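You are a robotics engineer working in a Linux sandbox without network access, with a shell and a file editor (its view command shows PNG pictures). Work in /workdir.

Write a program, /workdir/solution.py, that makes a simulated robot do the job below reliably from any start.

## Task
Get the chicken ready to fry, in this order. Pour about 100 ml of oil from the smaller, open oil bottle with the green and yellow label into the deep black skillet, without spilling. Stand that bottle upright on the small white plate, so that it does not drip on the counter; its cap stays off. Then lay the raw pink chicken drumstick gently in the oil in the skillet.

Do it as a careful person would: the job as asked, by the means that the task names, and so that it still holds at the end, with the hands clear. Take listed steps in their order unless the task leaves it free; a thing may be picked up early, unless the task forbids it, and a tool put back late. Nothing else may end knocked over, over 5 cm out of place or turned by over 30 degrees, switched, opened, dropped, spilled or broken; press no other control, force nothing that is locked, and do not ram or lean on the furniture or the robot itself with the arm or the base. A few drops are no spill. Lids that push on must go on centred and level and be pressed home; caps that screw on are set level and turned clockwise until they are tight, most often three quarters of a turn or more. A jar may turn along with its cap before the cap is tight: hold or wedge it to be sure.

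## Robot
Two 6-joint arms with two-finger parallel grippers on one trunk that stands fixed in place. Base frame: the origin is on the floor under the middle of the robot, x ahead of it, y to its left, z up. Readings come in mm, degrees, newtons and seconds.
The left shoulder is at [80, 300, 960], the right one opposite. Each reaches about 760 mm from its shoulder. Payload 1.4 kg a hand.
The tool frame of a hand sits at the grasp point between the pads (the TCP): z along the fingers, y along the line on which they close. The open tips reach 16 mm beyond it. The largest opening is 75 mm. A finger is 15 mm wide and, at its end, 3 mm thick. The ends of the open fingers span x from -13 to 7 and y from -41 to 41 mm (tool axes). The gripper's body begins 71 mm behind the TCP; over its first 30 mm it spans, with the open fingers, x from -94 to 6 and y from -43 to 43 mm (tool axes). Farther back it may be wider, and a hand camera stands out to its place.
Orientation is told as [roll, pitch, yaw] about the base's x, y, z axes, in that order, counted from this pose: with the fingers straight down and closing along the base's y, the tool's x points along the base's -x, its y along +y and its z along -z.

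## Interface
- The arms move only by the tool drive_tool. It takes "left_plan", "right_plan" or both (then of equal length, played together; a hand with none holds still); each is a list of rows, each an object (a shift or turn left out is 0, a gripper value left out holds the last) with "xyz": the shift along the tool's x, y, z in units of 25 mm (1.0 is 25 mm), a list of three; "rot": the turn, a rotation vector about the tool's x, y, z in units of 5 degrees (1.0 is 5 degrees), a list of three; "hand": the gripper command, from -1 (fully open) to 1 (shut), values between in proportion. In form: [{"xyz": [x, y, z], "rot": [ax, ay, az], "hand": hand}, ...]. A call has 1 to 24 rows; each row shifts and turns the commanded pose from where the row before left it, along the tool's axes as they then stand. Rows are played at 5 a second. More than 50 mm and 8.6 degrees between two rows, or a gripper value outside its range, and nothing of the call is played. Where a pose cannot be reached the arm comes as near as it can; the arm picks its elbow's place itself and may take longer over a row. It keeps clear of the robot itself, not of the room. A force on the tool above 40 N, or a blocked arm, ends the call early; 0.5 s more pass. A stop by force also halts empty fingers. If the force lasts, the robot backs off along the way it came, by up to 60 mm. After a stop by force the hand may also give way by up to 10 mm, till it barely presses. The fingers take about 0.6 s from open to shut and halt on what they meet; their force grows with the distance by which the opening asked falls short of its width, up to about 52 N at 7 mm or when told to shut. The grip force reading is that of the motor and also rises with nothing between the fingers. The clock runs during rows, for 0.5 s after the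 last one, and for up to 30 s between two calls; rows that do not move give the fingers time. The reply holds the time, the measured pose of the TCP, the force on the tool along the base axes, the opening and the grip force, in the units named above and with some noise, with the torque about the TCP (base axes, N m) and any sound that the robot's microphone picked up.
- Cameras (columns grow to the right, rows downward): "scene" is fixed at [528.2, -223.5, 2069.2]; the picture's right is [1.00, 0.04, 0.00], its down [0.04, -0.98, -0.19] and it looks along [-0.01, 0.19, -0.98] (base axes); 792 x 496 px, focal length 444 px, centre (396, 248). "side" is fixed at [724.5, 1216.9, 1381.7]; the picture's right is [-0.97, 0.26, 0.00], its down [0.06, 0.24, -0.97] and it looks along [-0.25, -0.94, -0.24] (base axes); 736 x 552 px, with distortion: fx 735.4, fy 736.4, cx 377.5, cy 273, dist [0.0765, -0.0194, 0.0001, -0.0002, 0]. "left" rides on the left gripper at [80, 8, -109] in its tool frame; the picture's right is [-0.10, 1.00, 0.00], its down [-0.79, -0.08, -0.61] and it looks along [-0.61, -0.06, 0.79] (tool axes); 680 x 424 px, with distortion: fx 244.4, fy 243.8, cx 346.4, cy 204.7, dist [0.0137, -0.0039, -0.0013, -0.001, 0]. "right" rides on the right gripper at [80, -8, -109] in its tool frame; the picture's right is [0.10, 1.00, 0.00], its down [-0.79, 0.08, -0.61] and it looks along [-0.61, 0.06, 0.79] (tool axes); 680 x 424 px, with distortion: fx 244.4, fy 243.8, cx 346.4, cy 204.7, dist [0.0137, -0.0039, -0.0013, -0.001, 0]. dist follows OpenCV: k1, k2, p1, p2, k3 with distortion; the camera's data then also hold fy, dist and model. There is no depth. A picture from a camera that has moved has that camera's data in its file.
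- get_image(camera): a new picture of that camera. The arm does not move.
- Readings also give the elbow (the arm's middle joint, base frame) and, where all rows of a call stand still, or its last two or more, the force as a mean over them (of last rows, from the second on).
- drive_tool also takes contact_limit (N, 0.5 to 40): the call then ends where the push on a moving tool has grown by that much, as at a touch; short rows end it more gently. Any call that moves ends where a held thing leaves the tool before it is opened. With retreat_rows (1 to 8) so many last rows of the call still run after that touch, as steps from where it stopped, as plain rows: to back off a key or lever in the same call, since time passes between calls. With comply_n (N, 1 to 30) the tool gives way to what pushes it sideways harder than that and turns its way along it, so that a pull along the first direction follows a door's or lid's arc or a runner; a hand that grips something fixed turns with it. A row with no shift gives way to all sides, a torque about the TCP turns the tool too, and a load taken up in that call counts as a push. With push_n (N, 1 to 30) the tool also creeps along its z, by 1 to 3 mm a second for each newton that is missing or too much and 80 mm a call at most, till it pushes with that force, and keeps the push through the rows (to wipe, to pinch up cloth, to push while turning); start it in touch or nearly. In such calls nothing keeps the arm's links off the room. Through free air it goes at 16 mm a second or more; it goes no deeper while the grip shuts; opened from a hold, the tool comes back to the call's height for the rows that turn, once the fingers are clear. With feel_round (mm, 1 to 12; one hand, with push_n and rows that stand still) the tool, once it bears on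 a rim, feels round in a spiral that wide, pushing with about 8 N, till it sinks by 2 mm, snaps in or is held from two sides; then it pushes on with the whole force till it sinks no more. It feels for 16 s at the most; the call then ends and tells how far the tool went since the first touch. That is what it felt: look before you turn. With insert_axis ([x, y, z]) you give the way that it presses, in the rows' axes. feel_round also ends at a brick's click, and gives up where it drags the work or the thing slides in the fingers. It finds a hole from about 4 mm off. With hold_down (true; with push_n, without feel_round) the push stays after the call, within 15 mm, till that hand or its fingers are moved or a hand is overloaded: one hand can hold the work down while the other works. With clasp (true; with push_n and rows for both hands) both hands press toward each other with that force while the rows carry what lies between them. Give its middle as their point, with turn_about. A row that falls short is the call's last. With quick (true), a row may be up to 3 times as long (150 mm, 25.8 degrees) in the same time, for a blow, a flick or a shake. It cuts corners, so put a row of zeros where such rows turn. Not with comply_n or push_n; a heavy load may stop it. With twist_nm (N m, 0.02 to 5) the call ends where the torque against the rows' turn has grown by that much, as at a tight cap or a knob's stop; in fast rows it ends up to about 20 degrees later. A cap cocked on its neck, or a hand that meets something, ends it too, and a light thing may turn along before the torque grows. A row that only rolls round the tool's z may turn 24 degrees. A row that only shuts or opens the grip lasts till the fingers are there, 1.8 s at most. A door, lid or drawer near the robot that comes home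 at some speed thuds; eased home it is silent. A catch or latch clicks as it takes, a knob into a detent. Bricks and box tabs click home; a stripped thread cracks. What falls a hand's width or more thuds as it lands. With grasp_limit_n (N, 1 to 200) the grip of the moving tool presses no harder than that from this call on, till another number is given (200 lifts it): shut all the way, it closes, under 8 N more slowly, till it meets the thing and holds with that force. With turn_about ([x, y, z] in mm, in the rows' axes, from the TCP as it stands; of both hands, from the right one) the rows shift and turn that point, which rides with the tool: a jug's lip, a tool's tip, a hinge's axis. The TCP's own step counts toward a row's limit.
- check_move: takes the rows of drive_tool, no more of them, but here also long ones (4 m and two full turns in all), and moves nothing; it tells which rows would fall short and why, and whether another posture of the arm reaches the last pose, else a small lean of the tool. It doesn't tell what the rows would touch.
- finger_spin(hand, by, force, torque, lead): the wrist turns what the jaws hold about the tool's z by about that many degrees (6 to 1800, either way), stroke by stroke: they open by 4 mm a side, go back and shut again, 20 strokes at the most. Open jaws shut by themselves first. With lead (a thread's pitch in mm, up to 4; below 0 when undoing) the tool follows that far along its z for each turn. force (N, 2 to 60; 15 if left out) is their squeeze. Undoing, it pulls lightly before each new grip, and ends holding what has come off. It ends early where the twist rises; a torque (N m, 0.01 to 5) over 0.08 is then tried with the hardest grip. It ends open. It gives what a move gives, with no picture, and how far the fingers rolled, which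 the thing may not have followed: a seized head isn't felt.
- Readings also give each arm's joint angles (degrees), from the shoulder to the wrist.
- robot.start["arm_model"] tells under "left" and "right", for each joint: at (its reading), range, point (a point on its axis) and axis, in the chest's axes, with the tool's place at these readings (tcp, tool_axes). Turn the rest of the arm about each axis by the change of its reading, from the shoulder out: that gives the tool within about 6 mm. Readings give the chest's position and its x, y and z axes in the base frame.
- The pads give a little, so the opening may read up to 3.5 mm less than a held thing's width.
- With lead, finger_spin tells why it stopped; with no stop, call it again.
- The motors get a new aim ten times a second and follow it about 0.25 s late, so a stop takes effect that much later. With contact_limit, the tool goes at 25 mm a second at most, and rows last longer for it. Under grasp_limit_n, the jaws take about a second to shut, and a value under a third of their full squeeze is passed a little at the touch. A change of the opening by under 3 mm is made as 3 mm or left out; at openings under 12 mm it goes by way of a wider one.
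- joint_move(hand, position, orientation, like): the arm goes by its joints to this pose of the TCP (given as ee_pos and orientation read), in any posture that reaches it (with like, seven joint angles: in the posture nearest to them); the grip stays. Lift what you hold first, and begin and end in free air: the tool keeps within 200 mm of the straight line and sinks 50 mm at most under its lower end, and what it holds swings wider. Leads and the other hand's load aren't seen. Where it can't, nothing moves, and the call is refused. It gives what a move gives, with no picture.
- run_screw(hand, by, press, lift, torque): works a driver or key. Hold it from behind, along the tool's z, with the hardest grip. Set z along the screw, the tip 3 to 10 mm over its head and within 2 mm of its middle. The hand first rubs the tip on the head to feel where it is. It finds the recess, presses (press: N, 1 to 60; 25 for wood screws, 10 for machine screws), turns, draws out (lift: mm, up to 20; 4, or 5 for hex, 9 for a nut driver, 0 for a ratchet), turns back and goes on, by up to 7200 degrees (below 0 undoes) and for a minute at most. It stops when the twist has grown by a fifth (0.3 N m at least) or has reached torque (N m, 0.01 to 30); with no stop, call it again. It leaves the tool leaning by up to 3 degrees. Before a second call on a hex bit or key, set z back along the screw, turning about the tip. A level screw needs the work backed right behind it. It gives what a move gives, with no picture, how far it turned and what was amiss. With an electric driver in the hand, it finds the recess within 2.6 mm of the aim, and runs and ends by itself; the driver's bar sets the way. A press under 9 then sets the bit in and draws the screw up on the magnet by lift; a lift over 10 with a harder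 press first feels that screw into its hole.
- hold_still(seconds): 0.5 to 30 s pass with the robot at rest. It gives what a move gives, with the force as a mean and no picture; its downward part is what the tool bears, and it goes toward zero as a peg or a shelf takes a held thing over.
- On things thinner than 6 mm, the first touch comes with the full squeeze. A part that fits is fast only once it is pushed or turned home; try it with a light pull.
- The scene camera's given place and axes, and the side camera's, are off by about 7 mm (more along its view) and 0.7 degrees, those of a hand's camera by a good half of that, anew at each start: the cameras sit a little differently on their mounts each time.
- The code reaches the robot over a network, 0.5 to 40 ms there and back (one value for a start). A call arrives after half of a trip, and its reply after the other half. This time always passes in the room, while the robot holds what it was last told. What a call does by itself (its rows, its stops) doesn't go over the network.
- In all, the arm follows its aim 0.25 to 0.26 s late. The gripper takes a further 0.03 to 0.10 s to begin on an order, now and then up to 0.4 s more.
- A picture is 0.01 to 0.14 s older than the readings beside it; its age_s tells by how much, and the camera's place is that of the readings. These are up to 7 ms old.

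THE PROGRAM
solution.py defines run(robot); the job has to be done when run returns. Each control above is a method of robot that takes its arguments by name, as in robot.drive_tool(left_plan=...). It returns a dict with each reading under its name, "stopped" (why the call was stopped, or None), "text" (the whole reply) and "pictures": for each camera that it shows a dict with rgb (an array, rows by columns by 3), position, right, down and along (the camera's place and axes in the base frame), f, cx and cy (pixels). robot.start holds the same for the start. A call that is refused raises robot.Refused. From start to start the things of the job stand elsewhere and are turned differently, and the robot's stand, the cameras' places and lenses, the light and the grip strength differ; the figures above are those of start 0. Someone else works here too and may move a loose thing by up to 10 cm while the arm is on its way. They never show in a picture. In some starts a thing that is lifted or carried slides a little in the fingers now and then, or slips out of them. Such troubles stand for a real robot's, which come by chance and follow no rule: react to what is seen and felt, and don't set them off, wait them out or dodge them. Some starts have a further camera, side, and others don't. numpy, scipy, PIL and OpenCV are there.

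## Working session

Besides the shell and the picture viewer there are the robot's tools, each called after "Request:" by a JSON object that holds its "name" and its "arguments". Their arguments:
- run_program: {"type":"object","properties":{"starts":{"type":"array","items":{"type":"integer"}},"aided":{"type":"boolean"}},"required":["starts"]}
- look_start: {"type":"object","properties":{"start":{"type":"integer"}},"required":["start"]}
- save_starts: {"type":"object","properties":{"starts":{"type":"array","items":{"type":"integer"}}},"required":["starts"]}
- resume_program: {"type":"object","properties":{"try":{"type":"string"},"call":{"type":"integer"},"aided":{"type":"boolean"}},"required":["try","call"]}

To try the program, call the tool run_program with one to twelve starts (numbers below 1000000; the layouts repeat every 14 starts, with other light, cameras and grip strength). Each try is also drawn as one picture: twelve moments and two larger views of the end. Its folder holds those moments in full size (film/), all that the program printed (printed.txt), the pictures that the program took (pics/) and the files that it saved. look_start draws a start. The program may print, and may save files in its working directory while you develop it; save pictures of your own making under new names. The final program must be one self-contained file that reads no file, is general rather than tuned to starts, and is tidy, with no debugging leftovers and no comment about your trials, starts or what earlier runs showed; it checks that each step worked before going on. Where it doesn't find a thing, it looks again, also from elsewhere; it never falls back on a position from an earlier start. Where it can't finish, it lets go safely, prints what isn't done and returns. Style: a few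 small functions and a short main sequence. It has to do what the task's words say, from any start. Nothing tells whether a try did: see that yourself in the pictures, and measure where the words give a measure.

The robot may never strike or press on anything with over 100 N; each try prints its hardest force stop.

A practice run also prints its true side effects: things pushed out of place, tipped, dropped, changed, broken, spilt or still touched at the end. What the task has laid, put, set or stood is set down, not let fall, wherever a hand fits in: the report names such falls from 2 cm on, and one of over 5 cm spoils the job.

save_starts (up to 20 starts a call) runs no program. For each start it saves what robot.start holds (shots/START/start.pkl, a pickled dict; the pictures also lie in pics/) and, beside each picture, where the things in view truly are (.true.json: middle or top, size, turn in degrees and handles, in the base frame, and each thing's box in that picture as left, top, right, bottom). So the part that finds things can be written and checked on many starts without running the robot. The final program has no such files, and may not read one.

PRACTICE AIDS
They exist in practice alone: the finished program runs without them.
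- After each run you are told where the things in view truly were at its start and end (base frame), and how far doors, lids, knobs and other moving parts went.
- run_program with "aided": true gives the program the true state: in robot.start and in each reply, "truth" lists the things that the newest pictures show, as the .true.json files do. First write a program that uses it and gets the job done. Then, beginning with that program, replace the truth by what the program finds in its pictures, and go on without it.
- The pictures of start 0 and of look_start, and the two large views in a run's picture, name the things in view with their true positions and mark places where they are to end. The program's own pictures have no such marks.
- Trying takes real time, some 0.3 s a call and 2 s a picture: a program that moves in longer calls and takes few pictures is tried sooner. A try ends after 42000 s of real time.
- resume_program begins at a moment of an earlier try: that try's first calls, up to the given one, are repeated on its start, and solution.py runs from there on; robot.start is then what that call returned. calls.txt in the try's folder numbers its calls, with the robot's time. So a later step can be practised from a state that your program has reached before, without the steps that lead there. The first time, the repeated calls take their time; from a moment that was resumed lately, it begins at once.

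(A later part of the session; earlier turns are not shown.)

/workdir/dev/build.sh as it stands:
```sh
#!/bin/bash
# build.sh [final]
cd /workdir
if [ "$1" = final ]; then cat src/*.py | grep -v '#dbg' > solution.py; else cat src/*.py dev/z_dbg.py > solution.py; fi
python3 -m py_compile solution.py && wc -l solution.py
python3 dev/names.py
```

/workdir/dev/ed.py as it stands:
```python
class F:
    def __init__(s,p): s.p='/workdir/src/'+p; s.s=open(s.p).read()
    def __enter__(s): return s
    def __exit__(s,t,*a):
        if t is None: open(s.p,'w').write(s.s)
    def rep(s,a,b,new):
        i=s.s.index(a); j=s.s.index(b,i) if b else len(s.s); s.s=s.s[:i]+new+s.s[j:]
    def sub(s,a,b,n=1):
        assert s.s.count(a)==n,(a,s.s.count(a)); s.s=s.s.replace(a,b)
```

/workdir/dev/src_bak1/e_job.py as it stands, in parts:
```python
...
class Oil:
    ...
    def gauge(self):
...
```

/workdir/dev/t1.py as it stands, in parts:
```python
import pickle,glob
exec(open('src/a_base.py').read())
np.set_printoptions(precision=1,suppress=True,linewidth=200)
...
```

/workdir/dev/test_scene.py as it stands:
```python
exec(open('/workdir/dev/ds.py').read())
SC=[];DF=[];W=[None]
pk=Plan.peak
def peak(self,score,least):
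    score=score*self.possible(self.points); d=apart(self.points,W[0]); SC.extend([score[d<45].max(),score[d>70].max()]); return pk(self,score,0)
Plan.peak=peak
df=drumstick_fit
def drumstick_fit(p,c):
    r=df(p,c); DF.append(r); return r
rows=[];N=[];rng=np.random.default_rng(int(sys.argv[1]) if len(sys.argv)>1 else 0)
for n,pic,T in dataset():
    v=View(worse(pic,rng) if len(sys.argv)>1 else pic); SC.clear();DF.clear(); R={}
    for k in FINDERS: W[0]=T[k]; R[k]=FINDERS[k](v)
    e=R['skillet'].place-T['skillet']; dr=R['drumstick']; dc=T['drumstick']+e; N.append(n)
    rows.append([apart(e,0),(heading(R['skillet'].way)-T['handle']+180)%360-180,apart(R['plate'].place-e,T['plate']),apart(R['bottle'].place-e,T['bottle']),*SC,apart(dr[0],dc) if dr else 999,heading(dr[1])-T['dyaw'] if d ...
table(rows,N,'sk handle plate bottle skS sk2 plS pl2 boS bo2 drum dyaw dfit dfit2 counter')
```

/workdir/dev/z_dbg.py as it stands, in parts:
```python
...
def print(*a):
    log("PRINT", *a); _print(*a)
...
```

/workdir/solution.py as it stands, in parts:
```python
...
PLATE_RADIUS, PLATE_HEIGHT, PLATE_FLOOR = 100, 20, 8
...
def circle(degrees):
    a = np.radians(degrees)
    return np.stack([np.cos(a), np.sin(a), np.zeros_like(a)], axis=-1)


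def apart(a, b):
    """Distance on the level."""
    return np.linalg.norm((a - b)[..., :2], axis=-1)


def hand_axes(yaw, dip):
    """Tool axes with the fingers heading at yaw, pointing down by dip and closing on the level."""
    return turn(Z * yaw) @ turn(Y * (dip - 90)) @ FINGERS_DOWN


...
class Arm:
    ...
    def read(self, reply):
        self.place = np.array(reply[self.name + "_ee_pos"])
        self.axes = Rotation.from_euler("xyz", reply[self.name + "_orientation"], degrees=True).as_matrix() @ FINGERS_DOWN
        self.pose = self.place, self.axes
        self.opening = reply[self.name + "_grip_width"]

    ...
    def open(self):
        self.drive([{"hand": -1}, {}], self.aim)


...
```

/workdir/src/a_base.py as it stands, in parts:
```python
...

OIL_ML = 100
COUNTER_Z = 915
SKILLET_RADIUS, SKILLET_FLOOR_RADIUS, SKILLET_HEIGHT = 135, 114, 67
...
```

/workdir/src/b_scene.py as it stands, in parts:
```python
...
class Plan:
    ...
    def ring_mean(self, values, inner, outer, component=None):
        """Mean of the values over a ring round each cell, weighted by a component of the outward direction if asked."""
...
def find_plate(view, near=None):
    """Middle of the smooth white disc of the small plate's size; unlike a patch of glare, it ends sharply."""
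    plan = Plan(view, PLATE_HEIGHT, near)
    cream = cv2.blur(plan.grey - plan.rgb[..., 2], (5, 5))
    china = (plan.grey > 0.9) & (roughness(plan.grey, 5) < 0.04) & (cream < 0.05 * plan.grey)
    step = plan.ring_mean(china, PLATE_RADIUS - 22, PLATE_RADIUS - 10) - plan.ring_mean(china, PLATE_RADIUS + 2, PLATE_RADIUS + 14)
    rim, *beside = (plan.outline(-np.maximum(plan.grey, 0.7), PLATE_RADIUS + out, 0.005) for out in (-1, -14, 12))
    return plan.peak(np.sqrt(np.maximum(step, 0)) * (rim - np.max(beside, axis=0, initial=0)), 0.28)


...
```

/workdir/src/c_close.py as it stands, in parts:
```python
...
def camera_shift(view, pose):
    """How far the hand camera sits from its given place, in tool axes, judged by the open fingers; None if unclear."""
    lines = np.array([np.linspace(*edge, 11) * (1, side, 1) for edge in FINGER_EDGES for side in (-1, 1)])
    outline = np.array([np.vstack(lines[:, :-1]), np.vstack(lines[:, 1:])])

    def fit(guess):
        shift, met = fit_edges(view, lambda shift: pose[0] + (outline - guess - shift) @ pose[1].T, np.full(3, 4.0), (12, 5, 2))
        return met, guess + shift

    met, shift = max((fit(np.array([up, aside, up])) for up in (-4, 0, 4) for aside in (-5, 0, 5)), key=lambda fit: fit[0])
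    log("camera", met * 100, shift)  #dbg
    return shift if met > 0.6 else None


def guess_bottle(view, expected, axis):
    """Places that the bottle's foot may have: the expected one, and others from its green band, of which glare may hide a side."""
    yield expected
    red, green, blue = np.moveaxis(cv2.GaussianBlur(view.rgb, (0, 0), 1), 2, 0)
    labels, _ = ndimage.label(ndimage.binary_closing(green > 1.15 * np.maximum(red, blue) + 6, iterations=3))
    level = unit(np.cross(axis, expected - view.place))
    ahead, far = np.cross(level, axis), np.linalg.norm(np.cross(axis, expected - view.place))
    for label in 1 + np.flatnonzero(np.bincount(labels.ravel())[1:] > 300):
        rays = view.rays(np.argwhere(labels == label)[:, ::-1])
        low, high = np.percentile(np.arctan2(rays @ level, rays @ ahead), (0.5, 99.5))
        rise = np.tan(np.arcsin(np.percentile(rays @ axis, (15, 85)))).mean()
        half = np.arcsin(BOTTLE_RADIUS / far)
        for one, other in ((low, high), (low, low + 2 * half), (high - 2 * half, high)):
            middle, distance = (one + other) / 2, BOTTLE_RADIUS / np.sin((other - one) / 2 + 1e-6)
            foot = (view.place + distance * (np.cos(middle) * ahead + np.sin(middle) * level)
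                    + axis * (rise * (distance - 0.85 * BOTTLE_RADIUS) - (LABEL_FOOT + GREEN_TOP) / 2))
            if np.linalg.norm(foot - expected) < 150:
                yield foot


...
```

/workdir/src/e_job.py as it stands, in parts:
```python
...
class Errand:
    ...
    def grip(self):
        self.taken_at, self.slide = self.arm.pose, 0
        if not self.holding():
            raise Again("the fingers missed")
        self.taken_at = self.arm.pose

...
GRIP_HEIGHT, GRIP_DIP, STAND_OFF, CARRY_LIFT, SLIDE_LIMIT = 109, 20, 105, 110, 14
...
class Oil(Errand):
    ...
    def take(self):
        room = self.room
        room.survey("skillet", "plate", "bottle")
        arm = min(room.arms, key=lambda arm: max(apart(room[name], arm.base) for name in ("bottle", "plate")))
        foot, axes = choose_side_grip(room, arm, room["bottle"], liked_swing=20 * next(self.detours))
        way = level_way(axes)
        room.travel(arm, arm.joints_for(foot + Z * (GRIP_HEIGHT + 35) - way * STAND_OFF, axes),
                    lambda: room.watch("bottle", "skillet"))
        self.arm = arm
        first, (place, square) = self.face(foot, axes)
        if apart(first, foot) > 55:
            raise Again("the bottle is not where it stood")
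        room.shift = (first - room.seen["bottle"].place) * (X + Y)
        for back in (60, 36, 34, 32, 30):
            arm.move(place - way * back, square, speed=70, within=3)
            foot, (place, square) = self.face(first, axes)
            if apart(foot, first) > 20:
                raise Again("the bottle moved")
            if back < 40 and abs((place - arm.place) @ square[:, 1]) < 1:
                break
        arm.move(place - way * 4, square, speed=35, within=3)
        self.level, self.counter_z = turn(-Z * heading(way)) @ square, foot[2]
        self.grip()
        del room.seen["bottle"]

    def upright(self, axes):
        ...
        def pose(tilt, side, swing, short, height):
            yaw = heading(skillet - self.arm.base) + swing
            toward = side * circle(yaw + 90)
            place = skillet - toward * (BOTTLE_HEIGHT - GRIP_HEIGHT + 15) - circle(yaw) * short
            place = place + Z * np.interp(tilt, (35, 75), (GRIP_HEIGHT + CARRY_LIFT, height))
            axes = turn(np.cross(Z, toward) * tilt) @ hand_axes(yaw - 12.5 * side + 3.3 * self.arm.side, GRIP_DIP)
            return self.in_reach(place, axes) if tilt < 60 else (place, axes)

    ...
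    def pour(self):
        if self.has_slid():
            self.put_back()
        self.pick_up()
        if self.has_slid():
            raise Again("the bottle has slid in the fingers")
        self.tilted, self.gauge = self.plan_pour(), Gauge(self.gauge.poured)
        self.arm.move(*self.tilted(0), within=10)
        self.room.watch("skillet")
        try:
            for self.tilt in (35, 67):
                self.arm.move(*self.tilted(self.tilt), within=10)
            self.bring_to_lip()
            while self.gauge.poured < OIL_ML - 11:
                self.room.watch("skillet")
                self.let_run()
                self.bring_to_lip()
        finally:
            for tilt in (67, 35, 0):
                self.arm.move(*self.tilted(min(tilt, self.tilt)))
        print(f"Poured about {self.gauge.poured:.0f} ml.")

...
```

```bash
cd /workdir && PYTHONPATH=dev python3 - <<'EOF'
from ed import F
with F('e_job.py') as f:
    f.sub('while self.gauge.poured < OIL_ML - 11:','while self.gauge.poured < OIL_ML - NEAR_ENOUGH_ML:')
    f.sub('''        room.shift = (first - room.seen["bottle"].place) * (X + Y)
''','')
    f.sub('''        self.grip()
        del room.seen["bottle"]
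''','''        self.grip()
        room.shift = (foot - room.seen.pop("bottle").place) * (X + Y)
''')
with F('a_base.py') as f:
    f.sub('OIL_ML = 100\n','OIL_ML, NEAR_ENOUGH_ML = 100, 7\n')
EOF
dev/build.sh final; awk 'length>130{print FILENAME":"FNR": "length}' solution.py; grep -n "log(\|#dbg\|open(\|pickle\|start [0-9]" solution.py; sed -n '/steps that both things share/,/the chicken$/p' solution.py
```

```text
1084 solution.py
unused: []
solution.py:179: 131
solution.py:266: 131
solution.py:738: 132
solution.py:864: 131
170:    contrast = np.log((np.minimum(one_side, other_side) + 10) / (middle + 10))
201:    misfit = (np.abs(np.log((widths / scale + 1) / DRUMSTICK_WIDTHS)).mean() * 2
202:              + abs(np.log(np.ptp(along) / DRUMSTICK_LENGTH)) + abs(np.log(scale)) / 2)
515:    def open(self):
699:        self.arm.open()
# ---------------------------------------------------------------- steps that both things share

def attempt(step, times=7):
    for _ in range(times):
        try:
            return step()
        except Again as trouble:
            print(f"{step.__name__}: {trouble}")
    raise Unfinished(f"{step.__name__} failed {times} times")


def choose(room, arm, options, course, liking, plenty=30, **clearance):
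    """The option whose course(*option), a list of poses, is roomy and best liked."""
    ease = room.ease(arm, [course(*option) for option in options], **clearance)
    if ease.max() <= 0:
        raise Unfinished(f"the {arm.name} arm has no room for the {course.__name__}")
    merit = np.where(ease > 0, np.minimum(ease, plenty) + [liking(*option) for option in options] + ease / 100, -np.inf)
    return options[np.argmax(merit)]


def set_down(arm, place, axes):
    """Let the counter take over what the hand holds, which is to touch down near this pose."""
    arm.move(place + 18 * Z, axes, speed=70, within=5)
    arm.glide(place - 4 * Z, axes, speed=25)
    for _ in range(14):
        height = arm.place[2]
        if height - arm.aim[0][2] > 12:
            break
        arm.glide(arm.aim[0] - 5 * Z, axes, speed=20)
        if height - arm.place[2] < 2 and arm.place[2] - arm.aim[0][2] > 7:
            break
    else:
        raise Again("nothing bears the load")
    arm.glide(arm.place - 2 * Z, arm.axes, speed=30)


class Errand:
    """The handling of one thing. Its kinds give the grip's force and the openings that mean a hold."""

    def __init__(self, room):
        self.room = room
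        self.arm = self.taken_at = None
        self.slide = 0
        self.detours = itertools.cycle((0, 1, -1))

    def holding(self):
        if self.taken_at is None:
            return False
        self.arm.close(self.FORCE)
        return self.OPENINGS[0] < self.arm.opening < self.OPENINGS[1]

    def grip(self):
        self.taken_at, self.slide = self.arm.pose, 0
        if not self.holding():
            raise Again("the fingers missed")
        self.taken_at = self.arm.pose

    def pick_up(self):
        if not self.holding():
            self.withdraw()
            self.take()
        self.lift()

    def let_go(self):
        self.taken_at = None
        self.arm.open()

    def withdraw(self):
        if self.arm:
            self.let_go()
            self.back_off()
            self.arm = None
        self.room.park()

    def put_back(self):
        if self.holding():
            place, axes = self.taken_at
            if apart(place, self.arm.place) > 40:
                self.lift()
                self.arm.move(*self.in_reach(place * (X + Y) + Z * self.arm.place[2], axes), within=10)
            set_down(self.arm, place + self.slide * Z, axes)
        self.withdraw()

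    def in_reach(self, place, axes):
        return self.arm.drawn_in(place + self.SAG * Z, axes, JOINT_LOW[2] + 8)[0] - self.SAG * Z, axes


# ---------------------------------------------------------------- the oil

GRIP_HEIGHT, GRIP_DIP, STAND_OFF, CARRY_LIFT, SLIDE_LIMIT = 109, 20, 105, 110, 14
NEAR_LIP, STREAM_HEAD, AFTERFLOW = -11, 5, 1.5
BOTTLE_IN_HAND = hand_axes(0, GRIP_DIP).T @ Z
PALM_EDGE = np.array([6, 0, -59.0])


def level_way(axes):
    return unit(axes[:, 2] * (X + Y))


def choose_side_grip(room, arm, foot, slack=(0,), liked_swing=0):
    """The spot and the tool axes with which to hold an upright bottle whose foot is at, or slack short of, foot."""
    out = heading(foot - arm.base)

    def approach(swing, short):
        return [(foot - short * circle(out) - back * circle(out + swing) + Z * (GRIP_HEIGHT + up), hand_axes(out + swing, GRIP_DIP))
                for back, up in [(STAND_OFF, 25), (60, 8), (30, 8), (0, 8), (0, Oil.SAG + 5)]]

    swing, short = choose(room, arm, list(itertools.product(range(-60, 61, 5), slack)), approach,
                          lambda swing, short: -abs(swing - liked_swing) / 6 - short / 2, floor=5, reaching="bottle")
    return foot - short * circle(out), hand_axes(out + swing, GRIP_DIP)


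class Gauge:
    """Follows the oil through one tipping of the bottle.

    Head is the oil's height over the lip, poured the millilitres gone, and flow the millilitres gone per reading.
    """

    def __init__(self, poured):
        self.readings = []
        self.earlier = self.poured = poured
        self.head, self.flow = NEAR_LIP, 0

    def add(self, reading):
        self.readings.append(reading)
        readings = np.array(self.readings)
        _, amounts, heads = readings[..., readings[:, 0].sum(axis=0).argmax()].T
        first = ndimage.median_filter(amounts * (heads > NEAR_LIP), 5, mode="constant").max()
        self.poured = self.earlier + max(0, first - amounts[-3:].mean())
        self.flow = -np.polyfit(range(5), np.pad(amounts, (4, 0), "edge")[-5:], 1)[0]
        self.head = heads[-1]


class Oil(Errand):
    """The bottle's part of the job."""
    FORCE, OPENINGS, SAG = 16, (55, 72), 25

    def __init__(self, room):
        super().__init__(room)
        self.gauge = Gauge(0)

    def face(self, foot, axes):
        """Look at the standing bottle: its foot as the arm reads it, and the hand's pose square round its body."""
        seen = measure_bottle(self.arm.look(), foot, Z)
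        if seen is None or seen[1][2] < np.cos(np.radians(12)):
            raise Again("the hand camera shows no upright bottle")
        foot, axis = seen
        return foot, (foot + GRIP_HEIGHT * axis, turn(np.degrees(np.cross(Z, axis))) @ axes)

    def take(self):
        room = self.room
        room.survey("skillet", "plate", "bottle")
        arm = min(room.arms, key=lambda arm: max(apart(room[name], arm.base) for name in ("bottle", "plate")))
        foot, axes = choose_side_grip(room, arm, room["bottle"], liked_swing=20 * next(self.detours))
        way = level_way(axes)
        room.travel(arm, arm.joints_for(foot + Z * (GRIP_HEIGHT + 35) - way * STAND_OFF, axes),
                    lambda: room.watch("bottle", "skillet"))
        self.arm = arm
        first, (place, square) = self.face(foot, axes)
        if apart(first, foot) > 55:
            raise Again("the bottle is not where it stood")
        for back in (60, 36, 34, 32, 30):
            arm.move(place - way * back, square, speed=70, within=3)
            foot, (place, square) = self.face(first, axes)
            if apart(foot, first) > 20:
                raise Again("the bottle moved")
            if back < 40 and abs((place - arm.place) @ square[:, 1]) < 1:
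                break
        arm.move(place - way * 4, square, speed=35, within=3)
        self.level, self.counter_z = turn(-Z * heading(way)) @ square, foot[2]
        self.grip()
        room.shift = (foot - room.seen.pop("bottle").place) * (X + Y)

    def upright(self, axes):
        return turn(Z * heading(axes[:, 2])) @ self.level

    def lift(self):
        arm = self.arm
        away = unit((arm.place - self.room["skillet"]) * (X + Y))
        place = arm.place * (X + Y) + 10 * away + Z * (self.counter_z + GRIP_HEIGHT + CARRY_LIFT)
        arm.move(*self.in_reach(place + self.slide * Z, self.upright(arm.axes)), speed=80, within=10)
        self.held()

    def held(self):
        """A picture of the bottle in the hand, its foot and its axis; notes how far it has slid in the fingers.

        With its label out of sight it is taken to have slid down to its shoulder.
        """
        arm = self.arm
        for _ in range(3):
            axis, across, view = arm.axes @ BOTTLE_IN_HAND, arm.axes[:, 1], arm.look()
            view.rgb[round(view.project(arm.place + arm.axes @ PALM_EDGE)[1]):] = np.nan
            squash = (arm.opening + 2.5) / 2 / BOTTLE_RADIUS
            seen = measure_bottle(view, arm.place - GRIP_HEIGHT * axis, axis, GRIP_HEIGHT - 12, squash)
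            if seen:
                break
        foot, axis = seen or (arm.place - BOTTLE_SHOULDER * axis, axis)
        self.slide = (arm.place - foot) @ axis - GRIP_HEIGHT
        return view, foot - across * ((foot - arm.place) @ across), unit(axis - across * (axis @ across))

    def has_slid(self):
        return abs(self.slide) > SLIDE_LIMIT

    def read_gauge(self):
        for _ in range(4):
            view, foot, axis = self.held()
            if self.has_slid():
                break
            reading = measure_oil(view, foot, axis)
            if reading[0].max() > 0.004:
                return self.gauge.add(reading)
        raise Again("cannot see the oil in the bottle")

    def plan_pour(self):
        """The hand's pose for each tilt, with the mouth coming down over the skillet and the camera under the oil line."""
        skillet = self.room["skillet"]

        def pose(tilt, side, swing, short, height):
            yaw = heading(skillet - self.arm.base) + swing
            toward = side * circle(yaw + 90)
            place = skillet - toward * (BOTTLE_HEIGHT - GRIP_HEIGHT + 15) - circle(yaw) * short
            place = place + Z * np.interp(tilt, (35, 75), (GRIP_HEIGHT + CARRY_LIFT, height))
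            axes = turn(np.cross(Z, toward) * tilt) @ hand_axes(yaw - 12.5 * side + 3.3 * self.arm.side, GRIP_DIP)
            return self.in_reach(place, axes) if tilt < 60 else (place, axes)

        def pouring(*option):
            poses = [pose(tilt, *option) for tilt in (0, 35, 68, 75, 85, 100)]
            return poses + [(place + self.SAG * Z, axes) for place, axes in poses[::2]]

        def liking(side, swing, short, height):
            return -abs(swing) / 12 - short / 5 - height / 2.5 - apart(pose(0, side, swing, short, height)[0], self.arm.place) / 50

        options = list(itertools.product((1, -1), range(-50, 51, 10), (0, 20, 40, 60), range(150, 201, 10)))
        option = choose(self.room, self.arm, options, pouring, liking, plenty=22, floor=25)
        return lambda tilt: (pose(tilt, *option)[0] + Z * (self.counter_z - COUNTER_Z), pose(tilt, *option)[1])

    def tip(self, by, speed=30):
        """Tip further without making up for the sag, which would jolt the oil."""
        (place, axes), before, after = self.arm.aim, self.tilted(self.tilt), self.tilted(self.tilt + by)
        self.tilt += by
        if self.tilt > 115:
            raise Unfinished("the oil does not run")
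        self.arm.glide(place + after[0] - before[0], axes @ before[1].T @ after[1], speed)

    def bring_to_lip(self):
        """Tip the bottle till the oil rests just under its lip, and gauge it there."""
        steady = 0
        while steady < 3:
            self.tip(np.clip((NEAR_LIP / 2 - self.gauge.head) / 3, 0, 4))
            self.arm.wait(1)
            self.read_gauge()
            steady = steady + 1 if self.gauge.head > NEAR_LIP else 0

    def let_run(self):
        """Keep a thin stream going, and cut it off so that what still runs out makes up the measure."""
        gauge = self.gauge
        while True:
            self.tip(np.clip((STREAM_HEAD - gauge.head) / 3, 0.25, 3) if gauge.flow < 12 else 0, speed=45)
            self.read_gauge()
            if gauge.poured + AFTERFLOW * (gauge.flow + gauge.head) > OIL_ML:
                return self.tip(-7, speed=70)

    def pour(self):
        if self.has_slid():
            self.put_back()
        self.pick_up()
        if self.has_slid():
            raise Again("the bottle has slid in the fingers")
        self.tilted, self.gauge = self.plan_pour(), Gauge(self.gauge.poured)
        self.arm.move(*self.tilted(0), within=10)
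        self.room.watch("skillet")
        try:
            for self.tilt in (35, 67):
                self.arm.move(*self.tilted(self.tilt), within=10)
            self.bring_to_lip()
            while self.gauge.poured < OIL_ML - NEAR_ENOUGH_ML:
                self.room.watch("skillet")
                self.let_run()
                self.bring_to_lip()
        finally:
            for tilt in (67, 35, 0):
                self.arm.move(*self.tilted(min(tilt, self.tilt)))
        print(f"Poured about {self.gauge.poured:.0f} ml.")

    def stands_on_plate(self):
        self.withdraw()
        self.room.survey("bottle", "plate")
        return apart(self.room["bottle"], self.room["plate"]) < PLATE_RADIUS - BOTTLE_RADIUS - 10

    def stand_on_plate(self):
        if not self.holding() and self.stands_on_plate():
            return
        self.pick_up()
        if self.has_slid():
            self.lift()
        room, arm = self.room, self.arm
        spot, axes = choose_side_grip(room, arm, room["plate"] + PLATE_FLOOR * Z, (0, 10, 20))
        arm.move(*self.in_reach(spot * (X + Y) + Z * arm.place[2], self.upright(axes)), within=10,
                 check=lambda: room.watch("plate", "skillet"))
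        _, foot, axis = self.held()
        righting = turn(np.degrees(np.cross(axis, self.upright(axes) @ BOTTLE_IN_HAND)))
        spot = spot + Z * (self.counter_z - COUNTER_Z)
        set_down(arm, spot + righting @ (arm.place - foot), righting @ arm.axes)
        self.let_go()
        _, (place, square) = self.face(spot, axes)
        arm.move(arm.place + square[:, 1] * ((place - arm.place) @ square[:, 1]), arm.axes)
        if not self.stands_on_plate():
            raise Again("the bottle does not stand on the plate")

    def back_off(self):
        arm = self.arm
        self.room.seen.setdefault("bottle", Thing(arm.place * (X + Y) + COUNTER_Z * Z - self.room.shift))
        arm.move(arm.place - level_way(arm.axes) * 40 + Z * 4, arm.axes, speed=40)
        arm.move(arm.place - level_way(arm.axes) * 55 + Z * 25, arm.axes)


# ---------------------------------------------------------------- the chicken
```

```bash
cd /workdir && sed -n '266p' solution.py && PYTHONPATH=dev python3 - <<'EOF'
from ed import F
with F('e_job.py') as f:
    f.sub('''        return [(foot - short * circle(out) - back * circle(out + swing) + Z * (GRIP_HEIGHT + up), hand_axes(out + swing, GRIP_DIP))
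''','''        grip = foot - short * circle(out) + GRIP_HEIGHT * Z
        return [(grip - back * circle(out + swing) + up * Z, hand_axes(out + swing, GRIP_DIP))
''')
    f.sub('''            return -abs(swing) / 12 - short / 5 - height / 2.5 - apart(pose(0, side, swing, short, height)[0], self.arm.place) / 50
''','''            carry = apart(pose(0, side, swing, short, height)[0], self.arm.place)
            return -abs(swing) / 12 - short / 5 - height / 2.5 - carry / 50
''')
with F('b_scene.py') as f:
    f.sub('''    step = plan.ring_mean(china, PLATE_RADIUS - 22, PLATE_RADIUS - 10) - plan.ring_mean(china, PLATE_RADIUS + 2, PLATE_RADIUS + 14)
''','''    inside, outside = (plan.ring_mean(china, PLATE_RADIUS + out, PLATE_RADIUS + out + 12) for out in (-22, 2))
''')
    f.sub('np.maximum(step, 0)','np.maximum(inside - outside, 0)')
with F('c_close.py') as f:
    f.sub('''    met, shift = max((fit(np.array([up, aside, up])) for up in (-4, 0, 4) for aside in (-5, 0, 5)), key=lambda fit: fit[0])
''','''    fits = [fit(np.array([up, aside, up])) for up in (-4, 0, 4) for aside in (-5, 0, 5)]
    met, shift = max(fits, key=lambda fit: fit[0])
''')
    f.sub('''"""Places that the bottle's foot may have: the expected one, and others from its green band, of which glare may hide a side."""''','''"""Places that the bottle's foot may have: the expected one, and others from its green band or one side of it."""''')
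EOF
dev/build.sh final; awk 'length>127{print FNR": "length}' solution.py; export OMP_NUM_THREADS=1; python3 dev/test_scene.py | grep "^pl"; python3 dev/mock.py 0 154 2>&1 | grep -v Warn | cut -c1-260; md5sum solution.py; rm -rf dev/src_bak4; cp -r src dev/src_bak4
```

```text
    """Places that the bottle's foot may have: the expected one, and others from its green band, of which glare may hide a side."""
1087 solution.py
unused: []
258: 128
plate   med 4.47 low 0.50(21) 1.12(10) 1.12(38) 1.12(r10) high 9.30(259) 10.59(25) 13.25(226) 13.71(254)
plS     med 0.77 low 0.19(208) 0.33(236) 0.36(96) 0.37(222) high 0.91(232) 0.91(31) 0.92(33) 0.93(8)
pl2     med 0.10 low 0.05(r107) 0.05(r109) 0.06(r9) 0.06(r111) high 0.16(13) 0.17(242) 0.18(237) 0.19(46)
4 L4 move bottle - bottle by [67. 37.] ml 0 ['Not done: pour the oil, stand the bottle on the plate, lay the drumstick in the oil (the right arm has no room for the approach).']
13 L13 move bottle - bottle by [ 73. -25.] ml 0 ['Not done: pour the oil, stand the bottle on the plate, lay the drumstick in the oil (the right arm has no room for the approach).']
41 L13 move skillet bottle skillet by [ 42. -81.] ml 95 ['Not done: lay the drumstick in the oil (no arm can bring the drumstick to the skillet).']
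67 L11 move plate bottle plate by [69. 43.] ml 100 ['Not done: stand the bottle on the plate, lay the drumstick in the oil (the left arm has no room for the approach).']
{'move bottle -': '12/14', 'move drumstick -': '14/14', 'move skillet bottle': '13/14', 'move skillet drumstick': '14/14', 'move plate bottle': '13/14', 'slip bottle': '14/14', 'slip drumstick': '14/14', 'stop': '14/14', 'refuse': '14/14', 'slide early': '14/1
de76ca5e6a867d5a77e07149797de265  solution.py
```

Request:
{"name": "run_program", "arguments": {"starts": [300,301,302,303,304,305,306,307]}}

```text
start 300: the program ran to its end; ended at 182 s after 175 calls; force stops 0; side effects: none; picture: runs/029_start300/film.png
truly, at the start (base frame, mm): oil bottle middle [565.0, -129.0, 1031.0], turned 0.0 degrees; deep skillet middle [691.0, 39.0, 962.0], turned 0.0 degrees; side plate middle [571.0, -303.0, 925.0], turned -89.0 degrees; chicken drumstick middle [535.0, 338.0, 938.0], turned 0.0 degrees; chicken tray middle [553.0, 382.0, 929.0], turned 90.0 degrees; right pan cupboard drawer middle [587.0, 370.0, 783.0], slid to 0.0 (shut 0.0, open 360.0); biscuit middle [448.0, 585.0, 931.0]; right baking cupboard drawer middle [587.0, -408.0, 783.0], slid to 0.0 (shut 0.0, open 360.0); biscuit middle [567.0, 581.0, 931.0]; left baking cupboard drawer middle [587.0, -33.0, 783.0], slid to 0.0 (shut 0.0, open 360.0); biscuit middle [448.0, 680.0, 931.0]; sour cream tub middle [550.0, -650.0, 954.0], turned 0.0 degrees; lid middle [550.0, -650.0, 991.0], turned 0.0 degrees
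truly, at the end (base frame, mm): oil bottle middle [574.0, -302.0, 1038.0], turned -16.0 degrees; deep skillet middle [691.0, 39.0, 962.0], turned 0.0 degrees; side plate middle [571.0, -303.0, 925.0], turned -89.0 degrees; chicken drumstick middle [578.0, 52.0, 939.0], turned -28.0 degrees; chicken tray middle [553.0, 380.0, 929.0], turned 91.0 degrees; biscuit middle [448.0, 585.0, 931.0]; biscuit middle [567.0, 581.0, 931.0]; biscuit middle [448.0, 680.0, 931.0]; lid middle [550.0, -650.0, 991.0], turned 0.0 degrees; right pan cupboard drawer middle [587.0, 370.0, 783.0], slid to 0.0 (shut 0.0, open 360.0); sour cream tub middle [550.0, -650.0, 954.0], turned 0.0 degrees
truly, parts that move: right pan cupboard drawer slides from 0 (shut) to 360 (open) mm: 0 at the start, 0 to 0 on the way, 0 at the end; right baking cupboard drawer slides from 0 (shut) to 360 (open) mm: 0 at the start, 0 to 0 on the way, 0 at the end; left baking cupboard drawer slides from 0 (shut) to 360 (open) mm: 0 at the start, 0 to 0 on the way, 0 at the end
Poured about 103 ml.

start 301: the program ran to its end; ended at 170 s after 157 calls; force stops 0; side effects: none; picture: runs/029_start301/film.png
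truly, at the start (base frame, mm): oil bottle middle [474.0, -198.0, 1031.0], turned 84.0 degrees; deep skillet middle [691.0, 39.0, 962.0], turned 0.0 degrees; side plate middle [530.0, -391.0, 925.0], turned -6.0 degrees; chicken drumstick middle [532.0, 337.0, 938.0], turned 0.0 degrees; chicken tray middle [550.0, 380.0, 929.0], turned 90.0 degrees; right pan cupboard drawer middle [587.0, 370.0, 783.0], slid to 0.0 (shut 0.0, open 360.0); right baking cupboard drawer middle [587.0, -408.0, 783.0], slid to 0.0 (shut 0.0, open 360.0); biscuit middle [448.0, 585.0, 931.0]; biscuit middle [567.0, 581.0, 931.0]; left baking cupboard drawer middle [587.0, -33.0, 783.0], slid to 0.0 (shut 0.0, open 360.0); biscuit middle [448.0, 680.0, 931.0]; sour cream tub middle [550.0, -650.0, 954.0], turned 0.0 degrees; lid middle [550.0, -650.0, 991.0], turned 0.0 degrees
truly, at the end (base frame, mm): oil bottle middle [530.0, -390.0, 1038.0], turned 59.0 degrees; deep skillet middle [691.0, 39.0, 962.0], turned 0.0 degrees; side plate middle [530.0, -391.0, 925.0], turned -6.0 degrees; chicken drumstick middle [570.0, 41.0, 939.0], turned -29.0 degrees; chicken tray middle [550.0, 380.0, 929.0], turned 90.0 degrees; biscuit middle [448.0, 585.0, 931.0]; biscuit middle [567.0, 581.0, 931.0]; biscuit middle [448.0, 680.0, 931.0]; lid middle [550.0, -650.0, 991.0], turned 0.0 degrees
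truly, parts that move: right pan cupboard drawer slides from 0 (shut) to 360 (open) mm: 0 at the start, 0 to 0 on the way, 0 at the end; right baking cupboard drawer slides from 0 (shut) to 360 (open) mm: 0 at the start, 0 to 0 on the way, 0 at the end; left baking cupboard drawer slides from 0 (shut) to 360 (open) mm: 0 at the start, 0 to 0 on the way, 0 at the end
Poured about 97 ml.

start 302: the program ran to its end; ended at 212 s after 202 calls; force stops 0; side effects: none; picture: runs/029_start302/film.png
truly, at the start (base frame, mm): oil bottle middle [565.0, -79.0, 1031.0], turned 0.0 degrees; deep skillet middle [691.0, 89.0, 962.0], turned 0.0 degrees; side plate middle [532.0, -345.0, 925.0], turned 28.0 degrees; chicken drumstick middle [532.0, 387.0, 938.0], turned 0.0 degrees; chicken tray middle [550.0, 430.0, 929.0], turned 90.0 degrees; right baking cupboard drawer middle [587.0, -358.0, 783.0], slid to 0.0 (shut 0.0, open 360.0); right pan cupboard drawer middle [587.0, 420.0, 783.0], slid to 0.0 (shut 0.0, open 360.0); biscuit middle [448.0, 635.0, 931.0]; sour cream tub middle [550.0, -600.0, 954.0], turned 0.0 degrees; lid middle [550.0, -600.0, 991.0], turned 0.0 degrees; left baking cupboard drawer middle [587.0, 17.0, 783.0], slid to 0.0 (shut 0.0, open 360.0); biscuit middle [567.0, 631.0, 931.0]
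truly, at the end (base frame, mm): oil bottle middle [531.0, -351.0, 1038.0], turned -50.0 degrees; deep skillet middle [691.0, 89.0, 962.0], turned 0.0 degrees; side plate middle [532.0, -345.0, 925.0], turned 28.0 degrees; chicken drumstick middle [563.0, 90.0, 939.0], turned -25.0 degrees; chicken tray middle [550.0, 430.0, 929.0], turned 90.0 degrees; lid middle [550.0, -600.0, 991.0], turned 0.0 degrees; biscuit middle [448.0, 635.0, 931.0]; sour cream tub middle [550.0, -600.0, 954.0], turned 0.0 degrees
truly, parts that move: right baking cupboard drawer slides from 0 (shut) to 360 (open) mm: 0 at the start, 0 to 0 on the way, 0 at the end; right pan cupboard drawer slides from 0 (shut) to 360 (open) mm: 0 at the start, 0 to 0 on the way, 0 at the end; left baking cupboard drawer slides from 0 (shut) to 360 (open) mm: 0 at the start, 0 to 0 on the way, 0 at the end
pour: stopped in row 10 (right hand): the held thing left the tool; the commanded pose is now the measured one
Poured about 97 ml.

start 303: the program ran to its end; ended at 221 s after 201 calls; force stops 0; side effects: none; picture: runs/029_start303/film.png
truly, at the start (base frame, mm): oil bottle middle [515.0, -129.0, 1031.0], turned 0.0 degrees; deep skillet middle [641.0, 39.0, 962.0], turned 0.0 degrees; side plate middle [479.0, -322.0, 925.0], turned -66.0 degrees; chicken drumstick middle [482.0, 337.0, 938.0], turned 0.0 degrees; chicken tray middle [500.0, 380.0, 929.0], turned 90.0 degrees; biscuit middle [398.0, 585.0, 931.0]; lid middle [500.0, -650.0, 991.0], turned 0.0 degrees; sour cream tub middle [500.0, -650.0, 954.0], turned 0.0 degrees; right pan cupboard drawer middle [537.0, 370.0, 783.0], slid to 0.0 (shut 0.0, open 360.0); biscuit middle [517.0, 581.0,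 931.0]; right baking cupboard drawer middle [537.0, -408.0, 783.0], slid to 0.0 (shut 0.0, open 360.0); biscuit middle [398.0, 680.0, 931.0]; biscuit middle [514.0, 678.0, 931.0]
truly, at the end (base frame, mm): oil bottle middle [464.0, -320.0, 1038.0], turned -46.0 degrees; deep skillet middle [641.0, 39.0, 962.0], turned 0.0 degrees; side plate middle [479.0, -322.0, 925.0], turned -67.0 degrees; chicken drumstick middle [538.0, 61.0, 939.0], turned -63.0 degrees; chicken tray middle [503.0, 381.0, 929.0], turned 90.0 degrees; biscuit middle [398.0, 585.0, 931.0]; biscuit middle [517.0, 581.0, 931.0]; lid middle [500.0, -650.0, 991.0], turned 0.0 degrees; biscuit middle [398.0, 680.0, 931.0]; sour cream tub middle [500.0, -650.0, 954.0], turned 0.0 degrees; right baking cupboard drawer middle [537.0, -408.0, 783.0], slid to 0.0 (shut 0.0, open 360.0); right pan cupboard drawer middle [537.0, 370.0, 783.0], slid to 0.0 (shut 0.0, open 360.0)
truly, parts that move: right pan cupboard drawer slides from 0 (shut) to 360 (open) mm: 0 at the start, 0 to 0 on the way, 0 at the end; right baking cupboard drawer slides from 0 (shut) to 360 (open) mm: 0 at the start, 0 to 0 on the way, 0 at the end; left baking cupboard drawer slides from 0 (shut) to 360 (open) mm: 0 at the start, 0 to 0 on the way, 0 at the end
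pour: stopped in row 10 (right hand): the held thing left the tool; the commanded pose is now the measured one
Poured about 105 ml.
lay: stopped in row 7 (left hand): the held thing left the tool; the commanded pose is now the measured one

start 304: the program ran to its end; ended at 175 s after 166 calls; force stops 0; side effects: none; picture: runs/029_start304/film.png
truly, at the start (base frame, mm): oil bottle middle [437.0, -154.0, 1031.0], turned 78.0 degrees; deep skillet middle [691.0, 39.0, 962.0], turned 0.0 degrees; side plate middle [495.0, -352.0, 925.0], turned -2.0 degrees; chicken drumstick middle [532.0, 337.0, 938.0], turned 0.0 degrees; chicken tray middle [550.0, 380.0, 929.0], turned 90.0 degrees; right pan cupboard drawer middle [587.0, 370.0, 783.0], slid to 0.0 (shut 0.0, open 360.0); biscuit middle [448.0, 585.0, 931.0]; right baking cupboard drawer middle [587.0, -408.0, 783.0], slid to 0.0 (shut 0.0, open 360.0); left baking cupboard drawer middle [587.0, -33.0, 783.0], slid to 0.0 (shut 0.0, open 360.0); biscuit middle [567.0, 581.0, 931.0]; biscuit middle [448.0, 680.0, 931.0]
truly, at the end (base frame, mm): oil bottle middle [484.0, -356.0, 1038.0], turned 49.0 degrees; deep skillet middle [691.0, 39.0, 962.0], turned 0.0 degrees; side plate middle [495.0, -352.0, 925.0], turned -2.0 degrees; chicken drumstick middle [565.0, 46.0, 939.0], turned -29.0 degrees; chicken tray middle [550.0, 380.0, 929.0], turned 90.0 degrees; biscuit middle [448.0, 585.0, 931.0]; biscuit middle [567.0, 581.0, 931.0]; biscuit middle [448.0, 680.0, 931.0]; lid middle [550.0, -650.0, 991.0], turned 0.0 degrees
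truly, parts that move: right pan cupboard drawer slides from 0 (shut) to 360 (open) mm: 0 at the start, 0 to 0 on the way, 0 at the end; right baking cupboard drawer slides from 0 (shut) to 360 (open) mm: 0 at the start, 0 to 0 on the way, 0 at the end; left baking cupboard drawer slides from 0 (shut) to 360 (open) mm: 0 at the start, 0 to 0 on the way, 0 at the end
Poured about 106 ml.

start 305: the program ran to its end; ended at 153 s after 136 calls; force stops 0; side effects: none; picture: runs/029_start305/film.png
truly, at the start (base frame, mm): oil bottle middle [561.0, 309.0, 1031.0], turned 45.0 degrees; deep skillet middle [531.0, 516.0, 962.0], turned 45.0 degrees; side plate middle [705.0, 144.0, 925.0], turned -116.0 degrees; chicken drumstick middle [209.0, 614.0, 938.0], turned 45.0 degrees; chicken tray middle [191.0, 658.0, 929.0], turned 135.0 degrees; right pan cupboard drawer middle [224.0, 677.0, 783.0], slid to 0.0 (shut 0.0, open 360.0); left baking cupboard drawer middle [509.0, 392.0, 783.0], slid to 0.0 (shut 0.0, open 360.0); biscuit middle [-26.0, 730.0, 931.0]; biscuit middle [61.0, 811.0, 931.0]
truly, at the end (base frame, mm): oil bottle middle [701.0, 148.0, 1038.0], turned 9.0 degrees; deep skillet middle [531.0, 516.0, 962.0], turned 45.0 degrees; side plate middle [705.0, 144.0, 925.0], turned -116.0 degrees; chicken drumstick middle [424.0, 470.0, 939.0], turned 2.0 degrees; chicken tray middle [194.0, 656.0, 929.0], turned 135.0 degrees; left baking cupboard drawer middle [509.0, 392.0, 783.0], slid to 0.0 (shut 0.0, open 360.0)
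truly, parts that move: right pan cupboard drawer slides from 0 (shut) to 360 (open) mm: 0 at the start, 0 to 0 on the way, 0 at the end; left baking cupboard drawer slides from 0 (shut) to 360 (open) mm: 0 at the start, 0 to 0 on the way, 0 at the end; right baking cupboard drawer slides from 0 (shut) to 360 (open) mm: 0 at the start, 0 to 0 on the way, 0 at the end
Poured about 98 ml.

start 306: the program ran to its end; ended at 168 s after 147 calls; force stops 0; side effects: none; picture: runs/029_start306/film.png
truly, at the start (base frame, mm): oil bottle middle [309.0, -561.0, 1031.0], turned -45.0 degrees; deep skillet middle [516.0, -531.0, 962.0], turned -45.0 degrees; side plate middle [128.0, -650.0, 925.0], turned 103.0 degrees; chicken drumstick middle [614.0, -209.0, 938.0], turned -45.0 degrees; left baking cupboard drawer middle [392.0, -509.0, 783.0], slid to 0.0 (shut 0.0, open 360.0); right baking cupboard drawer middle [126.0, -774.0, 783.0], slid to 0.0 (shut 0.0, open 360.0); wooden spoon middle [382.0, -877.0, 923.0], turned 138.0 degrees; potato masher middle [297.0, -948.0, 945.0], turned 131.0 degrees
truly, at the end (base frame, mm): oil bottle middle [134.0, -639.0, 1038.0], turned -74.0 degrees; deep skillet middle [516.0, -531.0, 962.0], turned -45.0 degrees; side plate middle [128.0, -650.0, 925.0], turned 103.0 degrees; chicken drumstick middle [421.0, -426.0, 939.0], turned -10.0 degrees; left baking cupboard drawer middle [392.0, -509.0, 783.0], slid to 0.0 (shut 0.0, open 360.0); chicken tray middle [658.0, -191.0, 929.0], turned 45.0 degrees
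truly, parts that move: left baking cupboard drawer slides from 0 (shut) to 360 (open) mm: 0 at the start, 0 to 0 on the way, 0 at the end; right baking cupboard drawer slides from 0 (shut) to 360 (open) mm: 0 at the start, 0 to 0 on the way, 0 at the end; right pan cupboard drawer slides from 0 (shut) to 360 (open) mm: 0 at the start, 0 to 0 on the way, 0 at the end; left pan cupboard drawer slides from 0 (shut) to 360 (open) mm: 0 at the start, 0 to 0 on the way, 0 at the end
Poured about 100 ml.

start 307: the program ran to its end; ended at 179 s after 163 calls; force stops 0; side effects: none; picture: runs/029_start307/film.png
truly, at the start (base frame, mm): oil bottle middle [704.0, -155.0, 1031.0], turned 8.0 degrees; deep skillet middle [741.0, 39.0, 962.0], turned 0.0 degrees; side plate middle [580.0, -352.0, 925.0], turned 140.0 degrees; chicken drumstick middle [582.0, 337.0, 938.0], turned 0.0 degrees; chicken tray middle [600.0, 380.0, 929.0], turned 90.0 degrees; biscuit middle [498.0, 585.0, 931.0]; right pan cupboard drawer middle [637.0, 370.0, 783.0], slid to 0.0 (shut 0.0, open 360.0); right baking cupboard drawer middle [637.0, -408.0, 783.0], slid to 0.0 (shut 0.0, open 360.0); biscuit middle [617.0, 581.0, 931.0]; biscuit middle [498.0, 680.0, 931.0]; left baking cupboard drawer middle [637.0, -33.0, 783.0], slid to 0.0 (shut 0.0, open 360.0)
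truly, at the end (base frame, mm): oil bottle middle [582.0, -355.0, 1038.0], turned -21.0 degrees; deep skillet middle [741.0, 39.0, 962.0], turned 0.0 degrees; side plate middle [580.0, -352.0, 925.0], turned 140.0 degrees; chicken drumstick middle [612.0, 15.0, 939.0], turned -13.0 degrees; biscuit middle [498.0, 585.0, 931.0]; chicken tray middle [600.0, 379.0, 929.0], turned 90.0 degrees
truly, parts that move: right pan cupboard drawer slides from 0 (shut) to 360 (open) mm: 0 at the start, 0 to 0 on the way, 0 at the end; right baking cupboard drawer slides from 0 (shut) to 360 (open) mm: 0 at the start, 0 to 0 on the way, 0 at the end; left baking cupboard drawer slides from 0 (shut) to 360 (open) mm: 0 at the start, 0 to 0 on the way, 0 at the end
Poured about 99 ml.
```

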